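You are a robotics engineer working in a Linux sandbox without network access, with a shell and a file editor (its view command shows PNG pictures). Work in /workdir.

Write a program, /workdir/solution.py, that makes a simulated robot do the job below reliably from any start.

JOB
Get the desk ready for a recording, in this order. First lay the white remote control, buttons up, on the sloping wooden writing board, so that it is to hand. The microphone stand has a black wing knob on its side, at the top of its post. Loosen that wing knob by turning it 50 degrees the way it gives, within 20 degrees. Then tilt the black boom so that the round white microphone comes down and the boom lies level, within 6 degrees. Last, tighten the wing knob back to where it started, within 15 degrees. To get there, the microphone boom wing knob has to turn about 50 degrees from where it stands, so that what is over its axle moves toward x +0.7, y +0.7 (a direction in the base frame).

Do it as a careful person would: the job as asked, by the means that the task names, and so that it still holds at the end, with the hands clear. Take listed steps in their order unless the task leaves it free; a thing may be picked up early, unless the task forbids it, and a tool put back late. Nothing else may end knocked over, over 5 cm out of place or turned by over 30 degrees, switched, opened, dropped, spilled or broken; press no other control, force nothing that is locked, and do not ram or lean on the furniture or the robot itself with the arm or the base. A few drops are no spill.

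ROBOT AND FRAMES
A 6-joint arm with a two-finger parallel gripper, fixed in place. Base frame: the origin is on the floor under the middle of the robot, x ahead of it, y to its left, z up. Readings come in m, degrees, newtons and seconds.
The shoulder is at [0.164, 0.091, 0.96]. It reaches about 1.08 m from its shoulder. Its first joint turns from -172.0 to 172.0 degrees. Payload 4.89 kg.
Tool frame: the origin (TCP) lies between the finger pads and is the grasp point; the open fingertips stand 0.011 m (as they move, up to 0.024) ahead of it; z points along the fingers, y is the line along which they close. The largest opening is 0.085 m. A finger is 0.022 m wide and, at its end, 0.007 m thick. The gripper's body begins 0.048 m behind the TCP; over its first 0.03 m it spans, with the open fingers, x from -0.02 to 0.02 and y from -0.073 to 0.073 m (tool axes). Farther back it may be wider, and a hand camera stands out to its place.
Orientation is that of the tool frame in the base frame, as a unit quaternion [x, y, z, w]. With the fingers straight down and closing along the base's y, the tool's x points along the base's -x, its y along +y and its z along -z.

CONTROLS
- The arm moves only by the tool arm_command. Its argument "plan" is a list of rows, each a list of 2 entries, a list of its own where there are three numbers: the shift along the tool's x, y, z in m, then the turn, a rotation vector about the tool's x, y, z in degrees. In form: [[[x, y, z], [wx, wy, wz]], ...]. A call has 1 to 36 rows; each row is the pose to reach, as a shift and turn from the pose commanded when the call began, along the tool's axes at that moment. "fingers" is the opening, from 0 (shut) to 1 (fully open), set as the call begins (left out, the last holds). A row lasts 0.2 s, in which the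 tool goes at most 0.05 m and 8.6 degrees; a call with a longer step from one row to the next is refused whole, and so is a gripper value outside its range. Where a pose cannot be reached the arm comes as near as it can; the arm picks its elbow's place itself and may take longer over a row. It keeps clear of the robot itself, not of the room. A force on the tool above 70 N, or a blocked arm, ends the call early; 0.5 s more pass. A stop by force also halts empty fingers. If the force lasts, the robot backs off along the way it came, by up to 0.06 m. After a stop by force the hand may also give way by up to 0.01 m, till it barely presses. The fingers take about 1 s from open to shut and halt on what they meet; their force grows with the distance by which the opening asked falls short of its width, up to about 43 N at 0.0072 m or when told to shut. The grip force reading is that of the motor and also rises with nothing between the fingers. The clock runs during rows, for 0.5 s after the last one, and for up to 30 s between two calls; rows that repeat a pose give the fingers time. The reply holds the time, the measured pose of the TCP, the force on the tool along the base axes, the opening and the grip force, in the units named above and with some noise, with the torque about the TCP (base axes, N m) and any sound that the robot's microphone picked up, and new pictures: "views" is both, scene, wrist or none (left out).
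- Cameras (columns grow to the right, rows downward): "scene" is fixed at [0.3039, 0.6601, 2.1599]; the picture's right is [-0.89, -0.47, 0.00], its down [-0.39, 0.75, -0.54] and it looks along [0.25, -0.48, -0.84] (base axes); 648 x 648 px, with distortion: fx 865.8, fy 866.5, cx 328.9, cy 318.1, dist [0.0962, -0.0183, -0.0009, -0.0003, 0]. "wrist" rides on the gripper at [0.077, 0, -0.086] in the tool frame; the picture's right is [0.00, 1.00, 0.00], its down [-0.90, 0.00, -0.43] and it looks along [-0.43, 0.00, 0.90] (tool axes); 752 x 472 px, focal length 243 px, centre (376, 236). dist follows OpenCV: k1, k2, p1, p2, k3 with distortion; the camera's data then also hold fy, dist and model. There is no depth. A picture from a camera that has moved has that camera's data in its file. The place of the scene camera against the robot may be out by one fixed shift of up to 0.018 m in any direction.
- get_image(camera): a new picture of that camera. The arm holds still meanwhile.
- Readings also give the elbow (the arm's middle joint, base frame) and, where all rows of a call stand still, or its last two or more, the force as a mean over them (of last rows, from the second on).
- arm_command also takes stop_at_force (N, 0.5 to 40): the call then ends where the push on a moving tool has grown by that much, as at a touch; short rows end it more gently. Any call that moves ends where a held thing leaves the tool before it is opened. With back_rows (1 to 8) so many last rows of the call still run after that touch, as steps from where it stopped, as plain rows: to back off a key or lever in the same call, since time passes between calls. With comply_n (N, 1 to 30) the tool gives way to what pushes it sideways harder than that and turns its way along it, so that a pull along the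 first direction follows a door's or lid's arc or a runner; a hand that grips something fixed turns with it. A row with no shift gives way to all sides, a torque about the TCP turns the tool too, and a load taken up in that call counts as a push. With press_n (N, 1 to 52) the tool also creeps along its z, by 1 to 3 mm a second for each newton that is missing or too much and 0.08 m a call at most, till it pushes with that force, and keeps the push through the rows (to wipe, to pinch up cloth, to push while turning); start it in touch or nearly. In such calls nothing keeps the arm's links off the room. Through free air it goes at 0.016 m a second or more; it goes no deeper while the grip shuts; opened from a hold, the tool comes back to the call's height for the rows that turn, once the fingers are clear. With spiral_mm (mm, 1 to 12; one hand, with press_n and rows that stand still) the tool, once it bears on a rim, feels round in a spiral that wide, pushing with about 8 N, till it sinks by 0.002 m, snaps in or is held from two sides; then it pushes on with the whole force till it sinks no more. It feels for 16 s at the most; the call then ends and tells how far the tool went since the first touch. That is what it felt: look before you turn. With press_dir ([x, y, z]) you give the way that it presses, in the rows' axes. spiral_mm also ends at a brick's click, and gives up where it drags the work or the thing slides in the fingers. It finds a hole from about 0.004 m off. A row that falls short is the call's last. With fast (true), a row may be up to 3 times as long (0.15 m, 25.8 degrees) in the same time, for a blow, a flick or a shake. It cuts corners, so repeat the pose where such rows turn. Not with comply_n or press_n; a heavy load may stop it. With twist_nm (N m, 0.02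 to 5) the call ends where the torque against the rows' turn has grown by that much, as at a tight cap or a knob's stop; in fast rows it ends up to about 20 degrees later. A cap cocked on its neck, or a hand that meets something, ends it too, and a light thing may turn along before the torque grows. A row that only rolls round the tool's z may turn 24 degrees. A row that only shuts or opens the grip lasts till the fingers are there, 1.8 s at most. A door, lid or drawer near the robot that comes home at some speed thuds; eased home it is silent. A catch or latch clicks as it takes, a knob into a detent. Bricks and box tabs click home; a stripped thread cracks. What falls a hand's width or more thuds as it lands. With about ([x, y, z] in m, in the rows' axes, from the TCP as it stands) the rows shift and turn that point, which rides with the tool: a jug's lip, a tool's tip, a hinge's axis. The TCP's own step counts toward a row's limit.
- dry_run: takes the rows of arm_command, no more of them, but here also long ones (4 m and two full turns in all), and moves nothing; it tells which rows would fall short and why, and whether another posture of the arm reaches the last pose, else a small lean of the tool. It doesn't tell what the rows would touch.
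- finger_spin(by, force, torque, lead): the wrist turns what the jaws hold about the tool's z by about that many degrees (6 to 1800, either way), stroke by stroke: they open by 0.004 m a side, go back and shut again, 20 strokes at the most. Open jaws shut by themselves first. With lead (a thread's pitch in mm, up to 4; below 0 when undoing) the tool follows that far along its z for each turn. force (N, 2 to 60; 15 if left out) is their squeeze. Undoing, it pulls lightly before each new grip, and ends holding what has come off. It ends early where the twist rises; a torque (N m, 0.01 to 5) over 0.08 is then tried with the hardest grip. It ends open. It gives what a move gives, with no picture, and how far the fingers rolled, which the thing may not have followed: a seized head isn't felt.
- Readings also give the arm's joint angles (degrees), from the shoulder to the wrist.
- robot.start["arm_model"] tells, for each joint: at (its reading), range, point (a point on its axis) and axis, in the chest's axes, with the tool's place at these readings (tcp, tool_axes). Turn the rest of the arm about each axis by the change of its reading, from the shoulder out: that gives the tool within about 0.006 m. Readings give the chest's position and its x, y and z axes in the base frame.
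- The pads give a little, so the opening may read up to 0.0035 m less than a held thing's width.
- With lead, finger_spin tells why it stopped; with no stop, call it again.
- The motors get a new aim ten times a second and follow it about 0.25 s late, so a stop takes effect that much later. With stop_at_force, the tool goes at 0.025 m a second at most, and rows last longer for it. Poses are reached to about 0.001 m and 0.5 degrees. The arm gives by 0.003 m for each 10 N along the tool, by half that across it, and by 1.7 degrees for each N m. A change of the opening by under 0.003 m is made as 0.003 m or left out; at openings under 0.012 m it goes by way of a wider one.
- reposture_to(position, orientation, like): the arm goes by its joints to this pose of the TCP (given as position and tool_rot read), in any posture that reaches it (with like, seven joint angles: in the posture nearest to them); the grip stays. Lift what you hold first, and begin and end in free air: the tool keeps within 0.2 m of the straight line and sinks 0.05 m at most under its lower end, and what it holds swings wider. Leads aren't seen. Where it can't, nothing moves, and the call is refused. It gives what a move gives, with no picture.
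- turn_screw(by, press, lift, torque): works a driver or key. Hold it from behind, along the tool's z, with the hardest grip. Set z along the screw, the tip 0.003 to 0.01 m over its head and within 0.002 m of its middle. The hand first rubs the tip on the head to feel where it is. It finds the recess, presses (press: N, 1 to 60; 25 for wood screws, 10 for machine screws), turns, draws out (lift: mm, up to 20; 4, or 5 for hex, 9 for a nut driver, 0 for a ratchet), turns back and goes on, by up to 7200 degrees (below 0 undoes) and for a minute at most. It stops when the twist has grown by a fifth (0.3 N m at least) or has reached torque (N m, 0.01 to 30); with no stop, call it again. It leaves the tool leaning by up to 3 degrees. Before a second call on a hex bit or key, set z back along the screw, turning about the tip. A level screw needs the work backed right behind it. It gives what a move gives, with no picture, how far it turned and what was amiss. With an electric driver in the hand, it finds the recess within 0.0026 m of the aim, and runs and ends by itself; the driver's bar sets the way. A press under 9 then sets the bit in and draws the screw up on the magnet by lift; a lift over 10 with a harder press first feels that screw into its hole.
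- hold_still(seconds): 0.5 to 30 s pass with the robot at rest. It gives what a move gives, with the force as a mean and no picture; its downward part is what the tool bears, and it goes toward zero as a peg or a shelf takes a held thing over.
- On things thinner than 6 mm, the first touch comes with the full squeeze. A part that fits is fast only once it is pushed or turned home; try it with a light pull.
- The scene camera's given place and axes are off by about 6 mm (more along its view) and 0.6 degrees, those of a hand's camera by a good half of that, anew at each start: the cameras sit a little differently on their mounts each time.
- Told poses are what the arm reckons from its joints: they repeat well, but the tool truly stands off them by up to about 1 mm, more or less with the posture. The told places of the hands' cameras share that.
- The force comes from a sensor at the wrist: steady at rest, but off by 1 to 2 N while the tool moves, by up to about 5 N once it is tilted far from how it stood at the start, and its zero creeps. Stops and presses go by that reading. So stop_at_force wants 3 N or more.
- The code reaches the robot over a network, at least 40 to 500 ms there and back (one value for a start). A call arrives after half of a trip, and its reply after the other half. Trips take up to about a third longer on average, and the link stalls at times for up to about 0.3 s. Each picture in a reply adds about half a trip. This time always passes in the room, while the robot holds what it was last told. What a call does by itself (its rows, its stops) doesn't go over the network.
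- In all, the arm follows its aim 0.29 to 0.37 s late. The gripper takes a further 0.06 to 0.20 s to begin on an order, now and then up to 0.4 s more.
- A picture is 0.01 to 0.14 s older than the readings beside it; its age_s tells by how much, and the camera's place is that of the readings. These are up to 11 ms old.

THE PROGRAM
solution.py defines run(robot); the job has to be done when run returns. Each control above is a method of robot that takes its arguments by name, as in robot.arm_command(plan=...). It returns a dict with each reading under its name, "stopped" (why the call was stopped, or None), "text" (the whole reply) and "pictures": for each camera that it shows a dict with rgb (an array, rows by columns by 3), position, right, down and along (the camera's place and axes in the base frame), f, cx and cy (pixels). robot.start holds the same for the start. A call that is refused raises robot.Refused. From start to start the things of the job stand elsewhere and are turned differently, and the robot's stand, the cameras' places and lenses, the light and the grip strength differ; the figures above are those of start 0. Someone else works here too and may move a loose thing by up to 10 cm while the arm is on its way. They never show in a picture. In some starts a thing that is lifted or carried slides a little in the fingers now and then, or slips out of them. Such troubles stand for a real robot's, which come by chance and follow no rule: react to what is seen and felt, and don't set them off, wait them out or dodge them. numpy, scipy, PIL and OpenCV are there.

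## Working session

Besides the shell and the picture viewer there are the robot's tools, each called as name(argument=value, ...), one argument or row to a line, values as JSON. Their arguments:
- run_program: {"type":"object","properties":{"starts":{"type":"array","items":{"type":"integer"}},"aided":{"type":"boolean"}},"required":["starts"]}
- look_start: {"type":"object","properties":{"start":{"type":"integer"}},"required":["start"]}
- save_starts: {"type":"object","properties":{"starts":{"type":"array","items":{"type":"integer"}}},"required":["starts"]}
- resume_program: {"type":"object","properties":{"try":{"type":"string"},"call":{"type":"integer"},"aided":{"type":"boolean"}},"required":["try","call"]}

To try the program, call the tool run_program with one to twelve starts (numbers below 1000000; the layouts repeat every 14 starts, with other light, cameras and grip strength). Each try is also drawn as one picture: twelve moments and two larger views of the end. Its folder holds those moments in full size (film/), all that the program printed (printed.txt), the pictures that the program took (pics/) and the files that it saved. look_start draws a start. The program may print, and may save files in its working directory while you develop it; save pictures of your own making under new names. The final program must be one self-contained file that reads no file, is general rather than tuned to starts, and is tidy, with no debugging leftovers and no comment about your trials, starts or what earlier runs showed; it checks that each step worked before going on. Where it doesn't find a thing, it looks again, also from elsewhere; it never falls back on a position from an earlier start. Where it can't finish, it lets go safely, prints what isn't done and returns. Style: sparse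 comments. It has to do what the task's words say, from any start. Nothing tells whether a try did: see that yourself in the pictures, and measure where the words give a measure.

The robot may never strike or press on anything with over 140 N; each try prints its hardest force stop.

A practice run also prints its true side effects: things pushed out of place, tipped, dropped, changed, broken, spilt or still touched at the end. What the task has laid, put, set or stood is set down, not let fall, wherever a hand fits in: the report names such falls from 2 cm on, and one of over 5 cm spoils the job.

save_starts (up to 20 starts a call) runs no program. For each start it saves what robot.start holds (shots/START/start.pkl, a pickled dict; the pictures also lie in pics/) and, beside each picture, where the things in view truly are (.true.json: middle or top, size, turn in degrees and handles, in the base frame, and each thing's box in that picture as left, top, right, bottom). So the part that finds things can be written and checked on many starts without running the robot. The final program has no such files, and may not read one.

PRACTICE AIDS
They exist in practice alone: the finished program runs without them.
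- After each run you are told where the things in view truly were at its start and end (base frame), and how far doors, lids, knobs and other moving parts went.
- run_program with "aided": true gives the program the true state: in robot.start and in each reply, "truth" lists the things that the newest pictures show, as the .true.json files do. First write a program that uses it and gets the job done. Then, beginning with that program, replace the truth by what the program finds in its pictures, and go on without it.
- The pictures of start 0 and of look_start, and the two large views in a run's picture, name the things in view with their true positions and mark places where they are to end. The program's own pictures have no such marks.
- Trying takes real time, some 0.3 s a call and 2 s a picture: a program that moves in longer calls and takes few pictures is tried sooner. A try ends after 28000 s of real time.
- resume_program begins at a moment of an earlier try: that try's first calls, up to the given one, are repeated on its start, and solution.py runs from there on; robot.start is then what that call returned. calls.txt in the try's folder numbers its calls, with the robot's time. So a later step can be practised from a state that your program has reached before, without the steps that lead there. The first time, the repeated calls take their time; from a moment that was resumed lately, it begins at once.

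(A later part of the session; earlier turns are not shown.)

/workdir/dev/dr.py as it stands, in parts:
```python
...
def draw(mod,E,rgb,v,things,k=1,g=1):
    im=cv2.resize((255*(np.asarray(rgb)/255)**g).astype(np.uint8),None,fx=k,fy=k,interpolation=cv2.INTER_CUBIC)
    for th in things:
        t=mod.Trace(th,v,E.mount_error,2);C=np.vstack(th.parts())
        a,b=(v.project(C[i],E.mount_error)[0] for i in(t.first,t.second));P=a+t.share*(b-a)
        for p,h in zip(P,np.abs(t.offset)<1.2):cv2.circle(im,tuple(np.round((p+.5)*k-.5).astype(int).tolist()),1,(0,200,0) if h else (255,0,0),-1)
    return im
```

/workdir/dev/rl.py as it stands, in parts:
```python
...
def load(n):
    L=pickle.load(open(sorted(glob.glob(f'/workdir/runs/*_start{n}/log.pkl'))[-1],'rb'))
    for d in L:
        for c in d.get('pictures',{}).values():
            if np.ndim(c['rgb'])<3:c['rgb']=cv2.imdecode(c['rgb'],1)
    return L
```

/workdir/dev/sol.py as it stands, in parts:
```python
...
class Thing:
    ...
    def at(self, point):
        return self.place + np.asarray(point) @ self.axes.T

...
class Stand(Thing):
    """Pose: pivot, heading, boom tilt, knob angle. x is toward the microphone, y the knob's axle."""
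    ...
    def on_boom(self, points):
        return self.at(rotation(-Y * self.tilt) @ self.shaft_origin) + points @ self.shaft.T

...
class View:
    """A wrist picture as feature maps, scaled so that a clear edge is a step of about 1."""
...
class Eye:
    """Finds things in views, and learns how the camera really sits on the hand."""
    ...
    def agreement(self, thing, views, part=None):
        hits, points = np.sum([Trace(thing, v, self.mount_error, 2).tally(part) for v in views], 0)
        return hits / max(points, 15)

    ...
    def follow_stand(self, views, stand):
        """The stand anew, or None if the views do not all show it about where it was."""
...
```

View /workdir/runs/022_start291208/film.png

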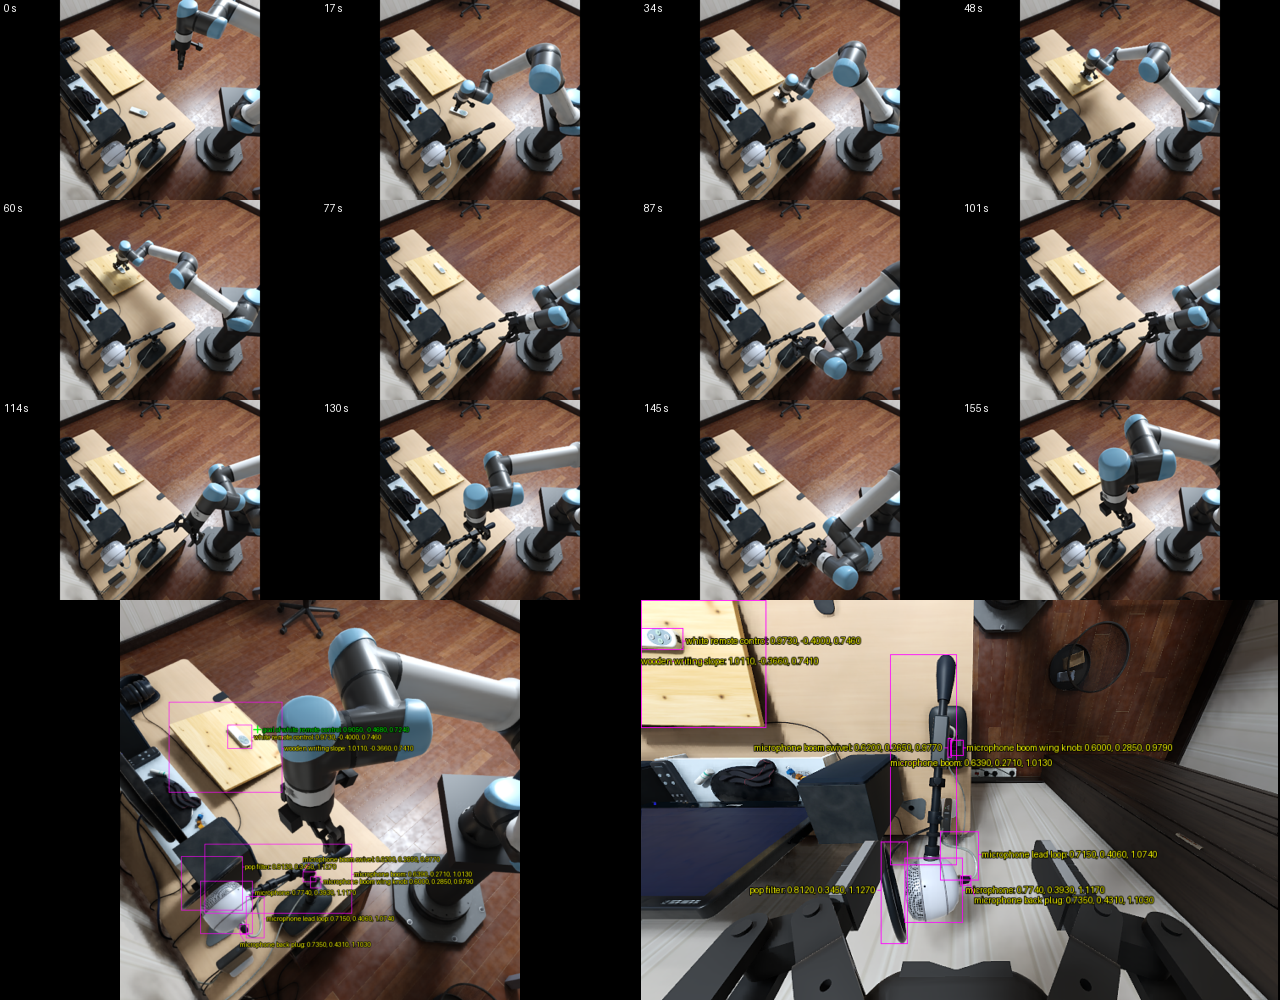

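```bash
cd /workdir/dev && cat parts/c_record.py scan.py rl.py dr.py; sh build.sh; ls ../runs/022_start291208/film; python3 -c "
import cv2
im=cv2.imread('../runs/022_start291208/film.png');cv2.imwrite('o.png',cv2.resize(im[690:810,150:520],None,fx=3.5,fy=3.5,interpolation=cv2.INTER_CUBIC))"
```

```text
# ---- development recorder (not part of the final program)
import pickle, sys, time, traceback
_run = run
def run(robot):
    log, lines = [], []
    def where():
        f = sys._getframe(2); names = []
        while f:
            if f.f_code.co_name not in ('follow', 'go', 'look', 'call', 'run', '<module>', '<lambda>', 'wrapped'): names.append(f.f_code.co_name)
            if f.f_code.co_name == 'run': break
            f = f.f_back
        return '<'.join(names[:2])
    class Spy:
        Refused = robot.Refused; start = robot.start
        def __getattr__(s, name):
            def call(**k):
                r = getattr(robot, name)(**k); w = where()
                if name == 'dry_run': lines.append(f"  dry {w} {'short' if r.get('would fall short') else 'ok'}"); return r
                d = {a: b for a, b in r.items() if a not in ('scene', 'wrist')}; d['tag'] = w; log.append(d)
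                lines.append(f"{len(log)-1} t{r['t']:.0f} {w} p{r['position']} F{r['wrist_force']} w{r['grip_width']} {r['grasp_force']} {'PIC' if r.get('pictures') else ''} {(r['stopped'] or '')[:60]} {[x for x in r['text'].splitlines() if 'sound' in x or 'heard' in x] or ''}")
                return r
            return call
    def spy(name):
        f = getattr(Eye, name)
        if hasattr(f, 'orig'): f = f.orig
        def wrapped(s, v, *a, **k):
            r = f(s, v, *a, **k); vs = v if isinstance(v, list) else [v]
            if name == 'calibrate': lines.append(f"    calibrate {r} {np.round(s.mount_error * ([1e3] * 3 + [1] * 3), 1).tolist()} {[round(float(s.agreement(Pads(np.zeros(6)), [vs[-1].in_tool_frame()], p)), 2) for p in (0, 1)]}"); return r
            if name == 'sees_board': lines.append(f'    sees_board {r}'); return r
            lines.append(f"    {name} " + ('None' if r is None else f"{np.round(r.pose[:3], 4).tolist()} {np.round(r.pose[3:], 1).tolist()} {[round(float(s.agreement(r, [x])), 2) for x in vs]}" + (f" wing {s.agreement(r, vs, 7):.2f} cal {np.round(s.mount_error * ([1e3] * 3 + [1] * 3), 1).tolist()}" if name == 'read_knob' else '')))
            return r
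        wrapped.orig = f; setattr(Eye, name, wrapped)
    for n in ('calibrate', 'find_stand', 'find_board', 'find_remote', 'sees_board', 'follow_remote', 'follow_stand', 'read_knob'): spy(n)
    try: _run(Spy())
    finally:
        open('lines.txt', 'w').write('\n'.join(lines) + '\n')
        for d in log:
            for c in d.get('pictures', {}).values(): c['rgb'] = cv2.imencode('.webp', np.asarray(c['rgb']), [cv2.IMWRITE_WEBP_QUALITY, 101])[1]
        pickle.dump(log, open('log.pkl', 'wb'))
import re,glob,sys,numpy as np
for f in sorted(glob.glob(f'/workdir/runs/{sys.argv[1]}*/lines.txt')):
    T=open(f).read().splitlines();mins={};odd=[];F=0;last=''
    for l in T:
        s=l.strip();w=s.split()
        if w[0].isdigit():
            last=w[0]+' '+w[2];f3=eval(re.search(r'F(\[.*?\])',l)[1]);F=max(F,np.linalg.norm(f3))
            if 'stopped' in l and not w[2].startswith('set_down'):odd.append(last+' '+l[l.index('stopped'):][:42])
            elif np.linalg.norm(f3)>6.5 and not w[2].startswith(('lead_boom','set_fingers<tilt','set_fingers<turn','turn_knob')):odd.append(last+f' F{f3}')
        elif w[0]!='dry':
            if w[1] in('None','False'):odd.append(last+' '+w[0]+' '+w[1])
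            elif w[0] not in('sees_board','calibrate'):
                a=eval(re.findall(r'\[.*?\]',l)[2]);mins[w[0]]=min(mins.get(w[0],1),min(a))
                if w[0]=='read_knob':mins['wing']=min(mins.get('wing',1),float(re.search(r'wing (\S+)',l)[1]))
    print(f.split('/')[-2][9:],f'Fmax {F:.0f}',' '.join(f'{k.replace("follow","fo").replace("find","fi")}:{v}' for k,v in mins.items()),odd)
import pickle,glob,cv2,numpy as np
def load(n):
    L=pickle.load(open(sorted(glob.glob(f'/workdir/runs/*_start{n}/log.pkl'))[-1],'rb'))
    for d in L:
        for c in d.get('pictures',{}).values():
            if np.ndim(c['rgb'])<3:c['rgb']=cv2.imdecode(c['rgb'],1)
    return L
import sys;sys.path.insert(0,'/workdir/dev/parts')
import numpy as np,cv2
def draw(mod,E,rgb,v,things,k=1,g=1):
    im=cv2.resize((255*(np.asarray(rgb)/255)**g).astype(np.uint8),None,fx=k,fy=k,interpolation=cv2.INTER_CUBIC)
    for th in things:
        t=mod.Trace(th,v,E.mount_error,2);C=np.vstack(th.parts())
        a,b=(v.project(C[i],E.mount_error)[0] for i in(t.first,t.second));P=a+t.share*(b-a)
        for p,h in zip(P,np.abs(t.offset)<1.2):cv2.circle(im,tuple(np.round((p+.5)*k-.5).astype(int).tolist()),1,(0,200,0) if h else (255,0,0),-1)
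    return im
00_0s.png
01_17s.png
02_34s.png
03_48s.png
04_60s.png
05_77s.png
06_87s.png
07_101s.png
08_114s.png
09_130s.png
10_145s.png
11_155s.png
```

run_program(
  starts=[291208],
)

```text
start 291208: the program ran to its end; ended at 178 s after 67 calls; force stops 0; side effects: none; picture: runs/023_start291208/film.png
truly, at the start (base frame, m): white remote control middle [0.765, -0.016, 0.715], turned 72.0 degrees; wooden writing slope middle [1.011, -0.366, 0.741], turned -46.0 degrees; microphone boom wing knob middle [0.6, 0.285, 0.979], turned to 0.0 degrees (shut 0.0, open 90.0); microphone boom middle [0.639, 0.271, 1.013], turned to 25.0 degrees (shut 0.0, open 35.0); microphone boom swivel middle [0.62, 0.265, 0.977], turned to -0.0 degrees (shut 0.0, open 60.0)
truly, at the end (base frame, m): white remote control middle [0.973, -0.399, 0.746], turned 44.0 degrees; wooden writing slope middle [1.011, -0.366, 0.741], turned -46.0 degrees; microphone boom wing knob middle [0.6, 0.285, 0.979], turned to 1.5 degrees (shut 0.0, open 90.0); microphone boom middle [0.647, 0.28, 1.003], turned to 0.7 degrees (shut 0.0, open 35.0); microphone boom swivel middle [0.62, 0.265, 0.977], turned to 0.4 degrees (shut 0.0, open 60.0)
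truly, parts that move: microphone boom wing knob turns from 0 (shut) to 90 (open) degrees: 0 at the start, 0 to 49.6 on the way, 1.5 at the end; microphone boom turns from 0 (shut) to 35 (open) degrees: 25 at the start, 0.7 to 25 on the way, 0.7 at the end; microphone boom swivel turns from 0 (shut) to 60 (open) degrees: -0 at the start, -0 to 0.4 on the way, 0.4 at the end; pop filter turns from 0 (shut) to 45 (open) degrees: 0 at the start, 0 to 0 on the way, 0 at the end; microphone turns from 0 (shut) to 30 (open) degrees: -0 at the start, -0.3 to -0 on the way, -0.3 at the end; white remote's mode button slides from 0 (shut) to 1 (open) mm: -0 at the start, -0 to -0 on the way, -0 at the end; white remote's warmer button slides from 0 (shut) to 1 (open) mm: -0 at the start, -0 to -0 on the way, -0 at the end; white remote's cooler button slides from 0 (shut) to 1 (open) mm: -0 at the start, -0 to -0 on the way, -0 at the end
The remote lies on the board, the boom is level and the knob is tight.
```

View /workdir/dev/o.png

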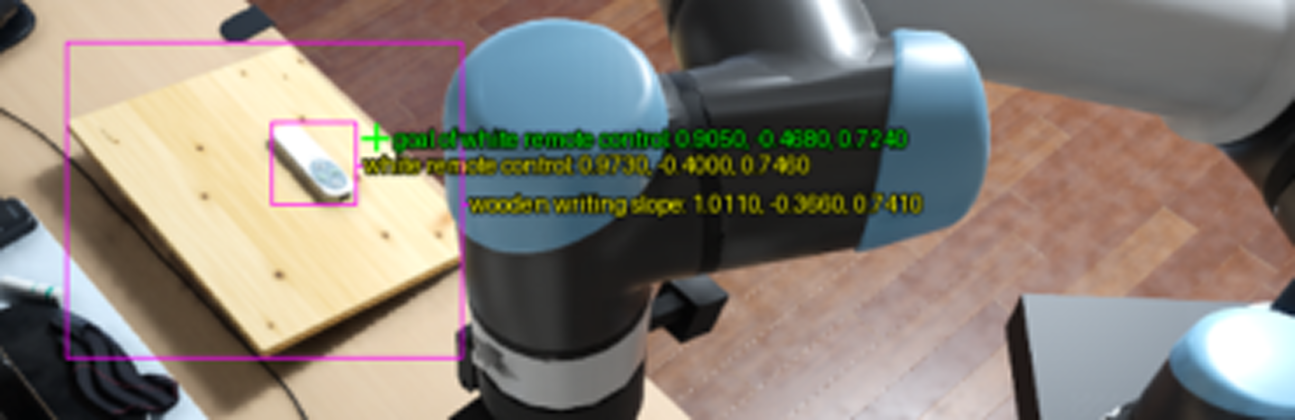

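```bash
cd /workdir && sed -n '/approach_stand/,$p' runs/023_start291208/lines.txt | cut -c1-200 | head -70; cat runs/022_start291208/pics/046_wrist.json; ls runs/022_start291208/pics | grep wrist.png | tr '\n' ' '
```

```text
19 t69 approach_stand<loosen_knob p[0.5832, 0.1161, 1.2186] F[-0.2, -0.1, 0.1] w0.0852 0.1 PIC  
    follow_stand [0.6198, 0.2637, 0.9801] [44.8, 24.9, 0.0] [0.75]
20 t72 measure_stand<approach_stand p[0.5974, 0.2852, 1.1401] F[0.1, -0.1, 0.5] w0.0852 0.2 PIC  
    follow_stand [0.6202, 0.2639, 0.9804] [44.9, 25.6, 0.0] [0.96]
21 t74 measure_stand<approach_stand p[0.4788, 0.2913, 1.0802] F[0.9, -1.1, 0.1] w0.0852 0.1 PIC  
    follow_stand [0.6208, 0.2642, 0.9798] [44.8, 25.2, 0.0] [0.98, 0.55]
22 t77 measure_stand<approach_stand p[0.4869, 0.243, 1.0549] F[-1.2, -2.4, -1.3] w0.0852 0.0 PIC  
    follow_stand [0.6209, 0.2647, 0.9793] [44.8, 25.1, 0.0] [0.95, 0.58, 0.57]
23 t80 measure_stand<approach_stand p[0.5612, 0.3244, 1.0248] F[-0.8, -1.7, -1.6] w0.0852 0.2 PIC  
    follow_stand [0.6211, 0.2649, 0.9788] [44.8, 24.8, 0.0] [0.98, 0.58, 0.65, 0.8]
    read_knob [0.6211, 0.2649, 0.9788] [44.8, 24.8, 0.1] [0.98, 0.57, 0.65, 0.8] wing 0.89 cal [1.1, -1.7, 3.5, -0.0, 0.1, 0.1]
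  dry reaches<turn_knob ok
24 t82 turn_knob<set_knob p[0.5664, 0.3213, 1.0185] F[-1.5, -1.4, -1.2] w0.0524 0.1 PIC  
    follow_stand [0.6201, 0.2655, 0.9786] [45.4, 24.9, 0.1] [0.76]
25 t86 turn_knob<set_knob p[0.5915, 0.2928, 0.987] F[-1.6, -0.9, -2.2] w0.0524 0.1   
26 t88 set_fingers<turn_knob p[0.5917, 0.2931, 0.9874] F[-1.0, -0.7, -1.3] w0.032 20.8   
27 t92 turn_knob<set_knob p[0.5966, 0.2978, 0.9844] F[-4.9, -0.4, -2.6] w0.032 20.3   
28 t94 set_fingers<turn_knob p[0.5977, 0.2978, 0.9855] F[-2.2, -0.7, -2.5] w0.0496 0.1   
29 t95 back_off<turn_knob p[0.5857, 0.3513, 1.0092] F[-1.6, -0.3, -2.1] w0.0496 0.1   
30 t98 measure_stand<inspect p[0.5615, 0.3248, 1.0247] F[-1.7, -1.4, -2.2] w0.0852 0.1 PIC  
    follow_stand [0.6198, 0.2655, 0.9785] [45.5, 24.9, 50.1] [0.82]
31 t101 measure_stand<inspect p[0.4859, 0.2429, 1.0533] F[-0.5, -2.4, -1.7] w0.0852 0.1 PIC  
    follow_stand [0.6204, 0.2651, 0.9787] [45.1, 24.8, 50.1] [0.82, 0.64]
32 t104 measure_stand<inspect p[0.4784, 0.293, 1.079] F[0.2, -1.6, 0.1] w0.0852 0.0 PIC  
    follow_stand [0.6205, 0.2653, 0.9786] [45.0, 24.8, 50.1] [0.8, 0.62, 0.6]
33 t106 measure_stand<inspect p[0.5995, 0.2861, 1.1385] F[-0.1, 0.0, -0.1] w0.0852 0.1 PIC  
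    follow_stand [0.6204, 0.2652, 0.9785] [44.9, 24.7, 50.1] [0.82, 0.62, 0.6, 0.96]
    read_knob [0.6204, 0.2652, 0.9785] [44.9, 24.7, 50.5] [0.82, 0.63, 0.61, 0.96] wing 0.96 cal [1.2, -1.8, 3.6, -0.0, 0.1, 0.1]
34 t109 tilt_boom<level_boom p[0.6546, 0.2863, 1.1136] F[-0.7, -2.0, -0.1] w0.0416 0.1 PIC  
    follow_stand [0.62, 0.264, 0.9796] [44.9, 24.0, 50.5] [0.82]
35 t112 tilt_boom<level_boom p[0.673, 0.3054, 1.0617] F[-0.9, -1.0, 1.0] w0.0416 0.1   
36 t114 set_fingers<tilt_boom p[0.6733, 0.3051, 1.0617] F[0.6, -2.4, 1.1] w0.0148 20.7   
37 t116 lead_boom<tilt_boom p[0.6759, 0.3076, 1.0619] F[-5.1, -8.3, 13.3] w0.0148 20.6   
38 t118 lead_boom<tilt_boom p[0.677, 0.3091, 1.057] F[-4.1, -7.6, 14.9] w0.0148 20.9   
39 t120 lead_boom<tilt_boom p[0.6803, 0.3118, 1.0526] F[-3.3, -4.1, 16.4] w0.0148 21.0   
40 t121 lead_boom<tilt_boom p[0.6832, 0.3154, 1.0475] F[0.0, -4.0, 16.1] w0.0148 21.0   
41 t123 lead_boom<tilt_boom p[0.6865, 0.3187, 1.0414] F[-0.5, -4.4, 15.5] w0.0144 20.9   
42 t125 lead_boom<tilt_boom p[0.6895, 0.3218, 1.0347] F[-0.2, -2.0, 16.8] w0.0144 20.7   
43 t127 lead_boom<tilt_boom p[0.6923, 0.3246, 1.0282] F[-0.4, -4.0, 14.4] w0.0144 20.7   
44 t128 lead_boom<tilt_boom p[0.693, 0.3252, 1.0259] F[-1.6, -3.0, 14.6] w0.0148 20.6   
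45 t130 set_fingers<tilt_boom p[0.693, 0.3252, 1.0259] F[-0.7, -0.6, 0.5] w0.0404 0.1   
46 t132 back_off<tilt_boom p[0.6909, 0.324, 1.0985] F[-0.5, -0.7, -0.1] w0.0404 0.0   
47 t134 measure_stand<inspect p[0.5989, 0.2872, 1.1389] F[0.0, -0.1, 0.4] w0.0852 0.1 PIC  
    follow_stand [0.6204, 0.2651, 0.9784] [45.1, -0.5, 50.5] [0.95]
48 t136 measure_stand<inspect p[0.4787, 0.293, 1.079] F[0.1, -1.5, 0.1] w0.0852 0.0 PIC  
    follow_stand [0.6202, 0.2651, 0.9788] [45.3, 0.8, 50.5] [0.96, 0.54]
49 t139 measure_stand<inspect p[0.4859, 0.2427, 1.0541] F[-0.6, -2.4, -0.6] w0.0852 0.2 PIC  
    follow_stand [0.6201, 0.2651, 0.9789] [45.4, 0.8, 50.5] [0.96, 0.54, 0.55]
50 t142 measure_stand<inspect p[0.56, 0.324, 1.0234] F[-2.0, -1.9, -1.7] w0.0852 0.0 PIC  
    follow_stand [0.6204, 0.2651, 0.9787] [45.4, 0.7, 50.5] [0.96, 0.55, 0.55, 0.86]
    read_knob [0.6204, 0.2651, 0.9787] [45.4, 0.7, 49.4] [0.96, 0.55, 0.55, 0.85] wing 0.90 cal [1.3, -1.8, 3.7, -0.0, 0.1, 0.0]
  dry reaches<turn_knob ok
51 t146 turn_knob<set_knob p[0.5868, 0.343, 1.0047] F[-1.8, -1.0, -2.2] w0.052 0.0 PIC  
    follow_stand [0.6203, 0.2656, 0.978] [45.7, 0.7, 49.4] [0.84]
52 t149 turn_knob<set_knob p[0.596, 0.2982, 0.9845] F[-1.4, 0.3, -3.2] w0.052 0.0   
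53 t151 set_fingers<turn_knob p[0.5958, 0.2982, 0.9847] F[-4.0, -1.5, -0.2] w0.032 20.7   
54 t155 turn_knob<set_knob p[0.5915, 0.2935, 0.9881] F[-1.7, -0.9, 0.9] w0.032 20.8   
55 t157 set_fingers<turn_knob p[0.5913, 0.2933, 0.987] F[-1.6, -1.2, -1.8] w0.0496 0.1   
56 t159 back_off<turn_knob p[0.5593, 0.326, 1.0253] F[-1.1, -1.8, -1.4] w0.0496 0.0   
57 t160 measure_stand<inspect p[0.5602, 0.3238, 1.0243] F[-0.7, -1.6, -1.6] w0.0852 0.0 PIC  
    follow_stand [0.62, 0.2652, 0.9785] [45.7, 0.7, 1.1] [0.86]
58 t163 measure_stand<inspect p[0.4857, 0.2429, 1.0534] F[-0.6, -2.5, -1.1] w0.0852 0.0 PIC  
    follow_stand [0.6202, 0.2654, 0.9786] [45.8, 0.6, 1.1] [0.86, 0.53]
59 t166 measure_stand<inspect p[0.4781, 0.2913, 1.0784] F[-0.3, -1.5, 0.0] w0.0852 0.2 PIC  
    follow_stand [0.6202, 0.2656, 0.9787] [45.8, 0.7, 1.1] [0.81, 0.53, 0.46]
60 t168 measure_stand<inspect p[0.5992, 0.287, 1.1381] F[0.2, -0.6, 0.5] w0.0852 0.0 PIC  
    follow_stand [0.6204, 0.2652, 0.9787] [45.4, 0.6, 1.1] [0.85, 0.54, 0.5, 0.98]
    read_knob [0.6205, 0.2652, 0.9787] [45.4, 0.6, 1.8] [0.85, 0.54, 0.49, 0.98] wing 0.92 cal [1.5, -1.8, 3.7, -0.0, 0.1, 0.0]
61 t171 rise<search p[0.5984, 0.2868, 1.28] F[-0.1, -0.3, 0.3] w0.0852 0.1   
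62 t175 search<find_board p[0.6022, -0.17, 1.2799] F[0.1, -0.8, 0.3] w0.0852 0.1 PIC  
{"position": [0.4796, 0.4073, 1.02], "right": [0.7039, 0.7103, 0.0041], "down": [0.1724, -0.1764, 0.9692], "along": [0.6891, -0.6815, -0.2466], "f": 243.3, "cx": 376.0, "cy": 236.0, "age_s": 0.126}000_wrist.png 002_wrist.png 003_wrist.png 005_wrist.png 006_wrist.png 008_wrist.png 011_wrist.png 014_wrist.png 017_wrist.png 019_wrist.png 021_wrist.png 023_wrist.png 027_wrist.png 028_wrist.png 029_wrist.png 031_wrist.png 032_wrist.png 033_wrist.png 035_wrist.png 037_wrist.png 046_wrist.png 047_wrist.png 049_wrist.png 050_wrist.png 052_wrist.png 053_wrist.png 054_wrist.png 056_wrist.png 057_wrist.png 058_wrist.png 060_wrist.png 061_wrist.png 062_wrist.png 064_wrist.png 065_wrist.png 066_wrist.png 068_wrist.png 069_wrist.png 070_wrist.png 072_wrist.png 073_wrist.png 074_wrist.png 
```

```bash
cd /workdir && ls shots | head -50 | tr '\n' ' '; f=$(ls shots/0/pics/*scene*.true.json 2>/dev/null | head -1); echo $f; python3 - <<'E'
import json,glob
for f in sorted(glob.glob('/workdir/shots/*/pics/*scene*true.json'))[:3]:
    d=json.load(open(f));print(f)
    items=d if isinstance(d,list) else d.get('things',d)
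    for t in (items if isinstance(items,list) else items.items()):
        s=json.dumps(t)
        if 'goal' in s or 'slope' in s or 'remote control' in s:print('  ',s[:400])
E
```

```text
0 1 10 11 12 13 14 15 151208 16 17 18 19 2 200000 200001 200002 200003 200004 200005 200006 200007 200008 200009 200010 200011 200012 200013 200014 200015 200016 200017 200018 3 4 5 6 7 8 9 shots/0/pics/000_scene.true.json
/workdir/shots/0/pics/000_scene.true.json
   {"name": "white remote control", "centre": [0.801, -0.051, 0.715], "size": [0.042, 0.138, 0.016], "yaw": 72.0, "tilt": 0, "foot_top_z": [0.707, 0.723], "box": [230, 312, 288, 366]}
   {"name": "wooden writing slope", "centre": [1.016, -0.336, 0.742], "size": [0.429, 0.297, 0.067], "yaw": -55.0, "tilt": 1, "foot_top_z": [0.707, 0.778], "box": [161, 112, 320, 273]}
/workdir/shots/1/pics/000_scene.true.json
   {"name": "white remote control", "centre": [0.801, 0.02, 0.715], "size": [0.042, 0.138, 0.016], "yaw": 72.0, "tilt": 0, "foot_top_z": [0.707, 0.723], "box": [183, 351, 258, 409]}
   {"name": "wooden writing slope", "centre": [0.982, -0.277, 0.741], "size": [0.429, 0.297, 0.067], "yaw": -41.0, "tilt": 0, "foot_top_z": [0.707, 0.774], "box": [82, 148, 324, 323]}
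/workdir/shots/10/pics/000_scene.true.json
   {"name": "white remote control", "centre": [0.801, 0.02, 0.715], "size": [0.042, 0.138, 0.016], "yaw": 72.0, "tilt": 0, "foot_top_z": [0.707, 0.723], "box": [189, 370, 259, 431]}
   {"name": "wooden writing slope", "centre": [1.075, -0.366, 0.741], "size": [0.429, 0.297, 0.067], "yaw": -45.0, "tilt": 0, "foot_top_z": [0.707, 0.774], "box": [115, 150, 309, 294]}
```

```bash
cd /workdir/dev && cat > replay.py <<'E'
import sol,json,glob,cv2,numpy as np,rl
from scipy.spatial.transform import Rotation
_d=[d for d in rl.load(291208) if d.get('pictures')][0];_v=sol.View(_d);REL=_v.tool.T@_v.axes
def view(run,n,opening=.0852):
    f=f'/workdir/runs/{run}/pics/{n:03d}_wrist';p=json.load(open(f+'.json'));p['rgb']=cv2.imread(f+'.png')[...,::-1].copy()
    R=Rotation.from_matrix(np.c_[p['right'],p['down'],p['along']]@REL.T)
    tcp=np.array(p['position'])-R.as_matrix()@sol.CAMERA_MOUNT
    v=sol.View({'pictures':{'wrist':p},'position':tcp,'tool_rot':R.as_quat(),'grip_width':opening});v.rgb=p['rgb'];return v
E
cat > t26.py <<'E'
from replay import *
import dr
run='022_start291208'
E=sol.Eye();E.mount_error=np.array([.0012,-.0018,.0036,0,.1,.1])
S=sol.Stand([0.6204,0.2652,0.9785,44.9,24.7,49])
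ims=[]
for n in (46,47,49,50,52,53,54,56,57,58,60,61,62,64,65,66,68,69,70,72,73,74):
    v=view(run,n)
    over=np.linalg.norm(v.tcp-[.6546,.2863,1.1136])<.01
    if over:v=view(run,n,.0416)
    r=E.follow_stand([v],S)
    print(n,v.tcp.round(4),over,None if r is None else (r.pose[:3].round(4),r.pose[3:].round(1),round(E.agreement(r,[v]),2),np.round((r.on_boom(sol.X*.095)-S.on_boom(sol.X*.095))*1e3,1)))
    if over:ims.append(dr.draw(sol,E,v.rgb,v,[r or S]))
cv2.imwrite('o.png',np.hstack(ims[:2])[...,::-1])
E
python3 t26.py
```

```text
46 [0.5614 0.326  1.0241] False (array([0.6198, 0.2673, 0.9786]), array([45.2, 24.8, 49. ]), np.float64(0.81), array([-1. ,  2.3,  0.3]))
47 [0.4854 0.2461 1.0534] False (array([0.6199, 0.2675, 0.9795]), array([44.9, 24.7, 49. ]), np.float64(0.64), array([-0.5,  2.3,  1. ]))
49 [0.4786 0.2956 1.0792] False (array([0.6199, 0.2671, 0.9796]), array([44. , 23.8, 49. ]), np.float64(0.66), array([0.9, 1.8, 0. ]))
50 [0.599  0.2888 1.1385] False (array([0.6205, 0.2678, 0.9793]), array([44.7, 25. , 49. ]), np.float64(0.96), array([-0. ,  2.1,  1.2]))
52 [0.6554 0.2887 1.1135] True (array([0.6206, 0.2672, 0.9796]), array([44.8, 27.2, 49. ]), np.float64(0.78), array([-2. , -0.4,  4.1]))
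53 [0.5982 0.2895 1.1391] False (array([0.6203, 0.2673, 0.9794]), array([44.6, 24.8, 49. ]), np.float64(0.97), array([0. , 1.7, 1. ]))
54 [0.4791 0.2957 1.0796] False (array([0.6197, 0.2673, 0.9792]), array([44. , 23.7, 49. ]), np.float64(0.62), array([ 0.9,  2.1, -0.5]))
56 [0.4857 0.2469 1.055 ] False (array([0.62  , 0.2669, 0.9792]), array([44.7, 24.8, 49. ]), np.float64(0.63), array([-0.3,  1.4,  0.7]))
57 [0.5616 0.3266 1.0236] False (array([0.6198, 0.2677, 0.9788]), array([45.3, 24.9, 49. ]), np.float64(0.83), array([-1.1,  2.8,  0.5]))
58 [0.5615 0.3265 1.0236] False (array([0.6198, 0.2675, 0.9788]), array([45.2, 24.8, 49. ]), np.float64(0.84), array([-0.9,  2.5,  0.4]))
60 [0.4851 0.2463 1.0533] False (array([0.6198, 0.2672, 0.9792]), array([44.5, 24.6, 49. ]), np.float64(0.64), array([-0.3,  1.7,  0.6]))
61 [0.4791 0.2952 1.0786] False (array([0.6199, 0.2671, 0.9795]), array([44. , 23.8, 49. ]), np.float64(0.63), array([ 1. ,  1.8, -0.2]))
62 [0.599  0.2887 1.1382] False (array([0.6203, 0.2672, 0.9792]), array([44.6, 24.8, 49. ]), np.float64(0.96), array([-0. ,  1.6,  0.9]))
64 [0.655  0.2892 1.1137] True (array([0.6207, 0.2677, 0.9798]), array([44.8, 27.8, 49. ]), np.float64(0.79), array([-2.5, -0.4,  5. ]))
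65 [0.5994 0.2883 1.1383] False (array([0.6204, 0.2672, 0.9791]), array([44.6, 24.8, 49. ]), np.float64(0.97), array([0.1, 1.7, 0.7]))
66 [0.4791 0.297  1.0788] False (array([0.6197, 0.2675, 0.9793]), array([44. , 23.8, 49. ]), np.float64(0.65), array([ 0.8,  2.2, -0.3]))
68 [0.4863 0.2464 1.0548] False (array([0.6196, 0.2671, 0.9793]), array([44.4, 24.6, 49. ]), np.float64(0.65), array([-0.3,  1.6,  0.6]))
69 [0.5615 0.3268 1.0244] False (array([0.6197, 0.2678, 0.9787]), array([45.2, 24.9, 49. ]), np.float64(0.83), array([-1.1,  2.8,  0.4]))
70 [0.5621 0.3275 1.0234] False (array([0.6195, 0.2677, 0.9785]), array([45.2, 24.8, 49. ]), np.float64(0.83), array([-1.2,  2.7,  0.1]))
72 [0.4855 0.2453 1.0544] False (array([0.6197, 0.2672, 0.9792]), array([44.5, 24.6, 49. ]), np.float64(0.61), array([-0.3,  1.7,  0.7]))
73 [0.4794 0.296  1.0791] False (array([0.62  , 0.2673, 0.9794]), array([44. , 23.7, 49. ]), np.float64(0.64), array([ 1.2,  2. , -0.3]))
74 [0.5994 0.2899 1.138 ] False (array([0.6202, 0.2675, 0.9792]), array([44.7, 24.9, 49. ]), np.float64(0.96), array([-0.2,  2. ,  0.9]))
```

View /workdir/dev/o.png

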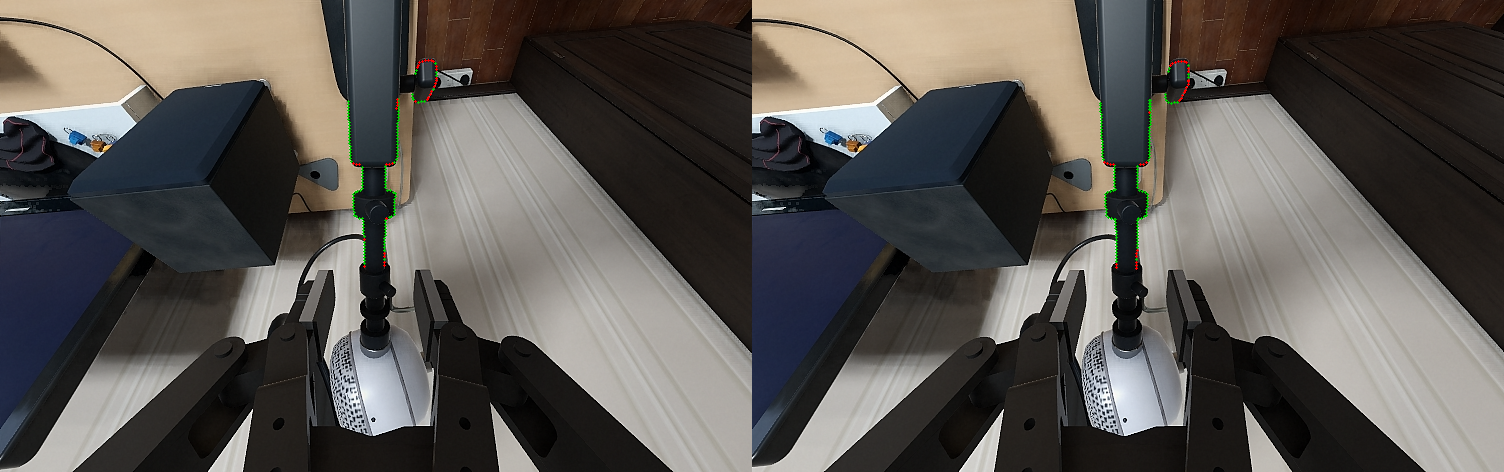

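```bash
cd /workdir/dev && cat > t27.py <<'E'
import sol,glob,re,numpy as np
K=[];B=[]
for f in sorted(glob.glob('/workdir/runs/*/lines.txt')):
    T=open(f).read().splitlines();last=None;tag=''
    for l in T:
        w=l.split()
        if not w:continue
        if w[0].isdigit():tag=w[2]
        elif w[0]=='read_knob' and w[1]!='None':
            a=re.findall(r'\[.*?\]',l);last=sol.Stand(eval(a[0])+eval(a[1]))
        elif w[0]=='follow_stand' and tag.startswith(('turn_knob','tilt_boom')) and last is not None:
            if w[1]=='None':print('none',f,tag);continue
            a=re.findall(r'\[.*?\]',l);s=sol.Stand(eval(a[0])+eval(a[1]))
            if tag.startswith('turn'):K.append((f.split('/')[-2],(s.place-last.place)@last.axes*1e3,(s.at(s.knob)-last.at(s.knob))@last.axes*1e3))
            else:B.append((f.split('/')[-2],(s.on_boom(sol.X*.095)-last.on_boom(sol.X*.095))@last.shaft*1e3,s.tilt-last.tilt))
n=np.array([np.linalg.norm(k[1]) for k in K]);print('knob',len(K),np.percentile(n,[50,90,99,100]).round(1),np.abs([k[1] for k in K]).max(0).round(1),np.abs([k[2] for k in K]).max(0).round(1))
n=np.array([np.linalg.norm(k[1]) for k in B]);print('boom',len(B),np.percentile(n,[50,90,99,100]).round(1),np.abs([k[1] for k in B]).max(0).round(1))
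for i in np.argsort(-n)[:8]:print(B[i][0],B[i][1].round(1),round(B[i][2],1))
E
python3 t27.py
```

```text
knob 118 [0.5 0.9 1.3 1.3] [0.8 1.1 1.2] [0.9 1.1 1.2]
boom 59 [0.6 1.2 3.6 3.9] [0.7 0.9 3.9]
008_start105 [-0.2  0.2  3.9] 2.2
009_start117 [-0.5  0.2  3.3] 2.0
012_start3007 [0.3 0.2 1.6] 0.6
021_start6 [-0.2  0.4  1.4] 0.6
012_start4013 [-0.3  0.4  1.3] 1.0
020_start151208 [0.  0.2 1.3] 0.6
015_start11 [0.3 0.5 1.1] 0.6
012_start1001 [ 0.  -0.1  1.2] -0.2
```

```bash
cd /workdir && python3 - <<'E'
import cv2,glob,numpy as np
fs=sorted(glob.glob('runs/022_*/film.png'))
ims=[]
for f in fs[:12]:
    im=cv2.imread(f)[600:1000,120:640]
    g=(im[...,1]>200)&(im[...,0]<60)&(im[...,2]<60)
    ys,xs=np.nonzero(g)
    if not len(ys):print(f,'no mark');continue
    y=int(np.median(ys));x=xs.min()
    c=cv2.copyMakeBorder(im,100,100,200,200,0)[y+40:y+170,x+90:x+370]
    ims.append(cv2.resize(c,None,fx=1.8,fy=1.8,interpolation=cv2.INTER_CUBIC))
while len(ims)%3:ims.append(ims[0]*0)
cv2.imwrite('dev/o.png',np.vstack([np.hstack(ims[i:i+3]) for i in range(0,len(ims),3)]))
E
```

```text
(no output)
```

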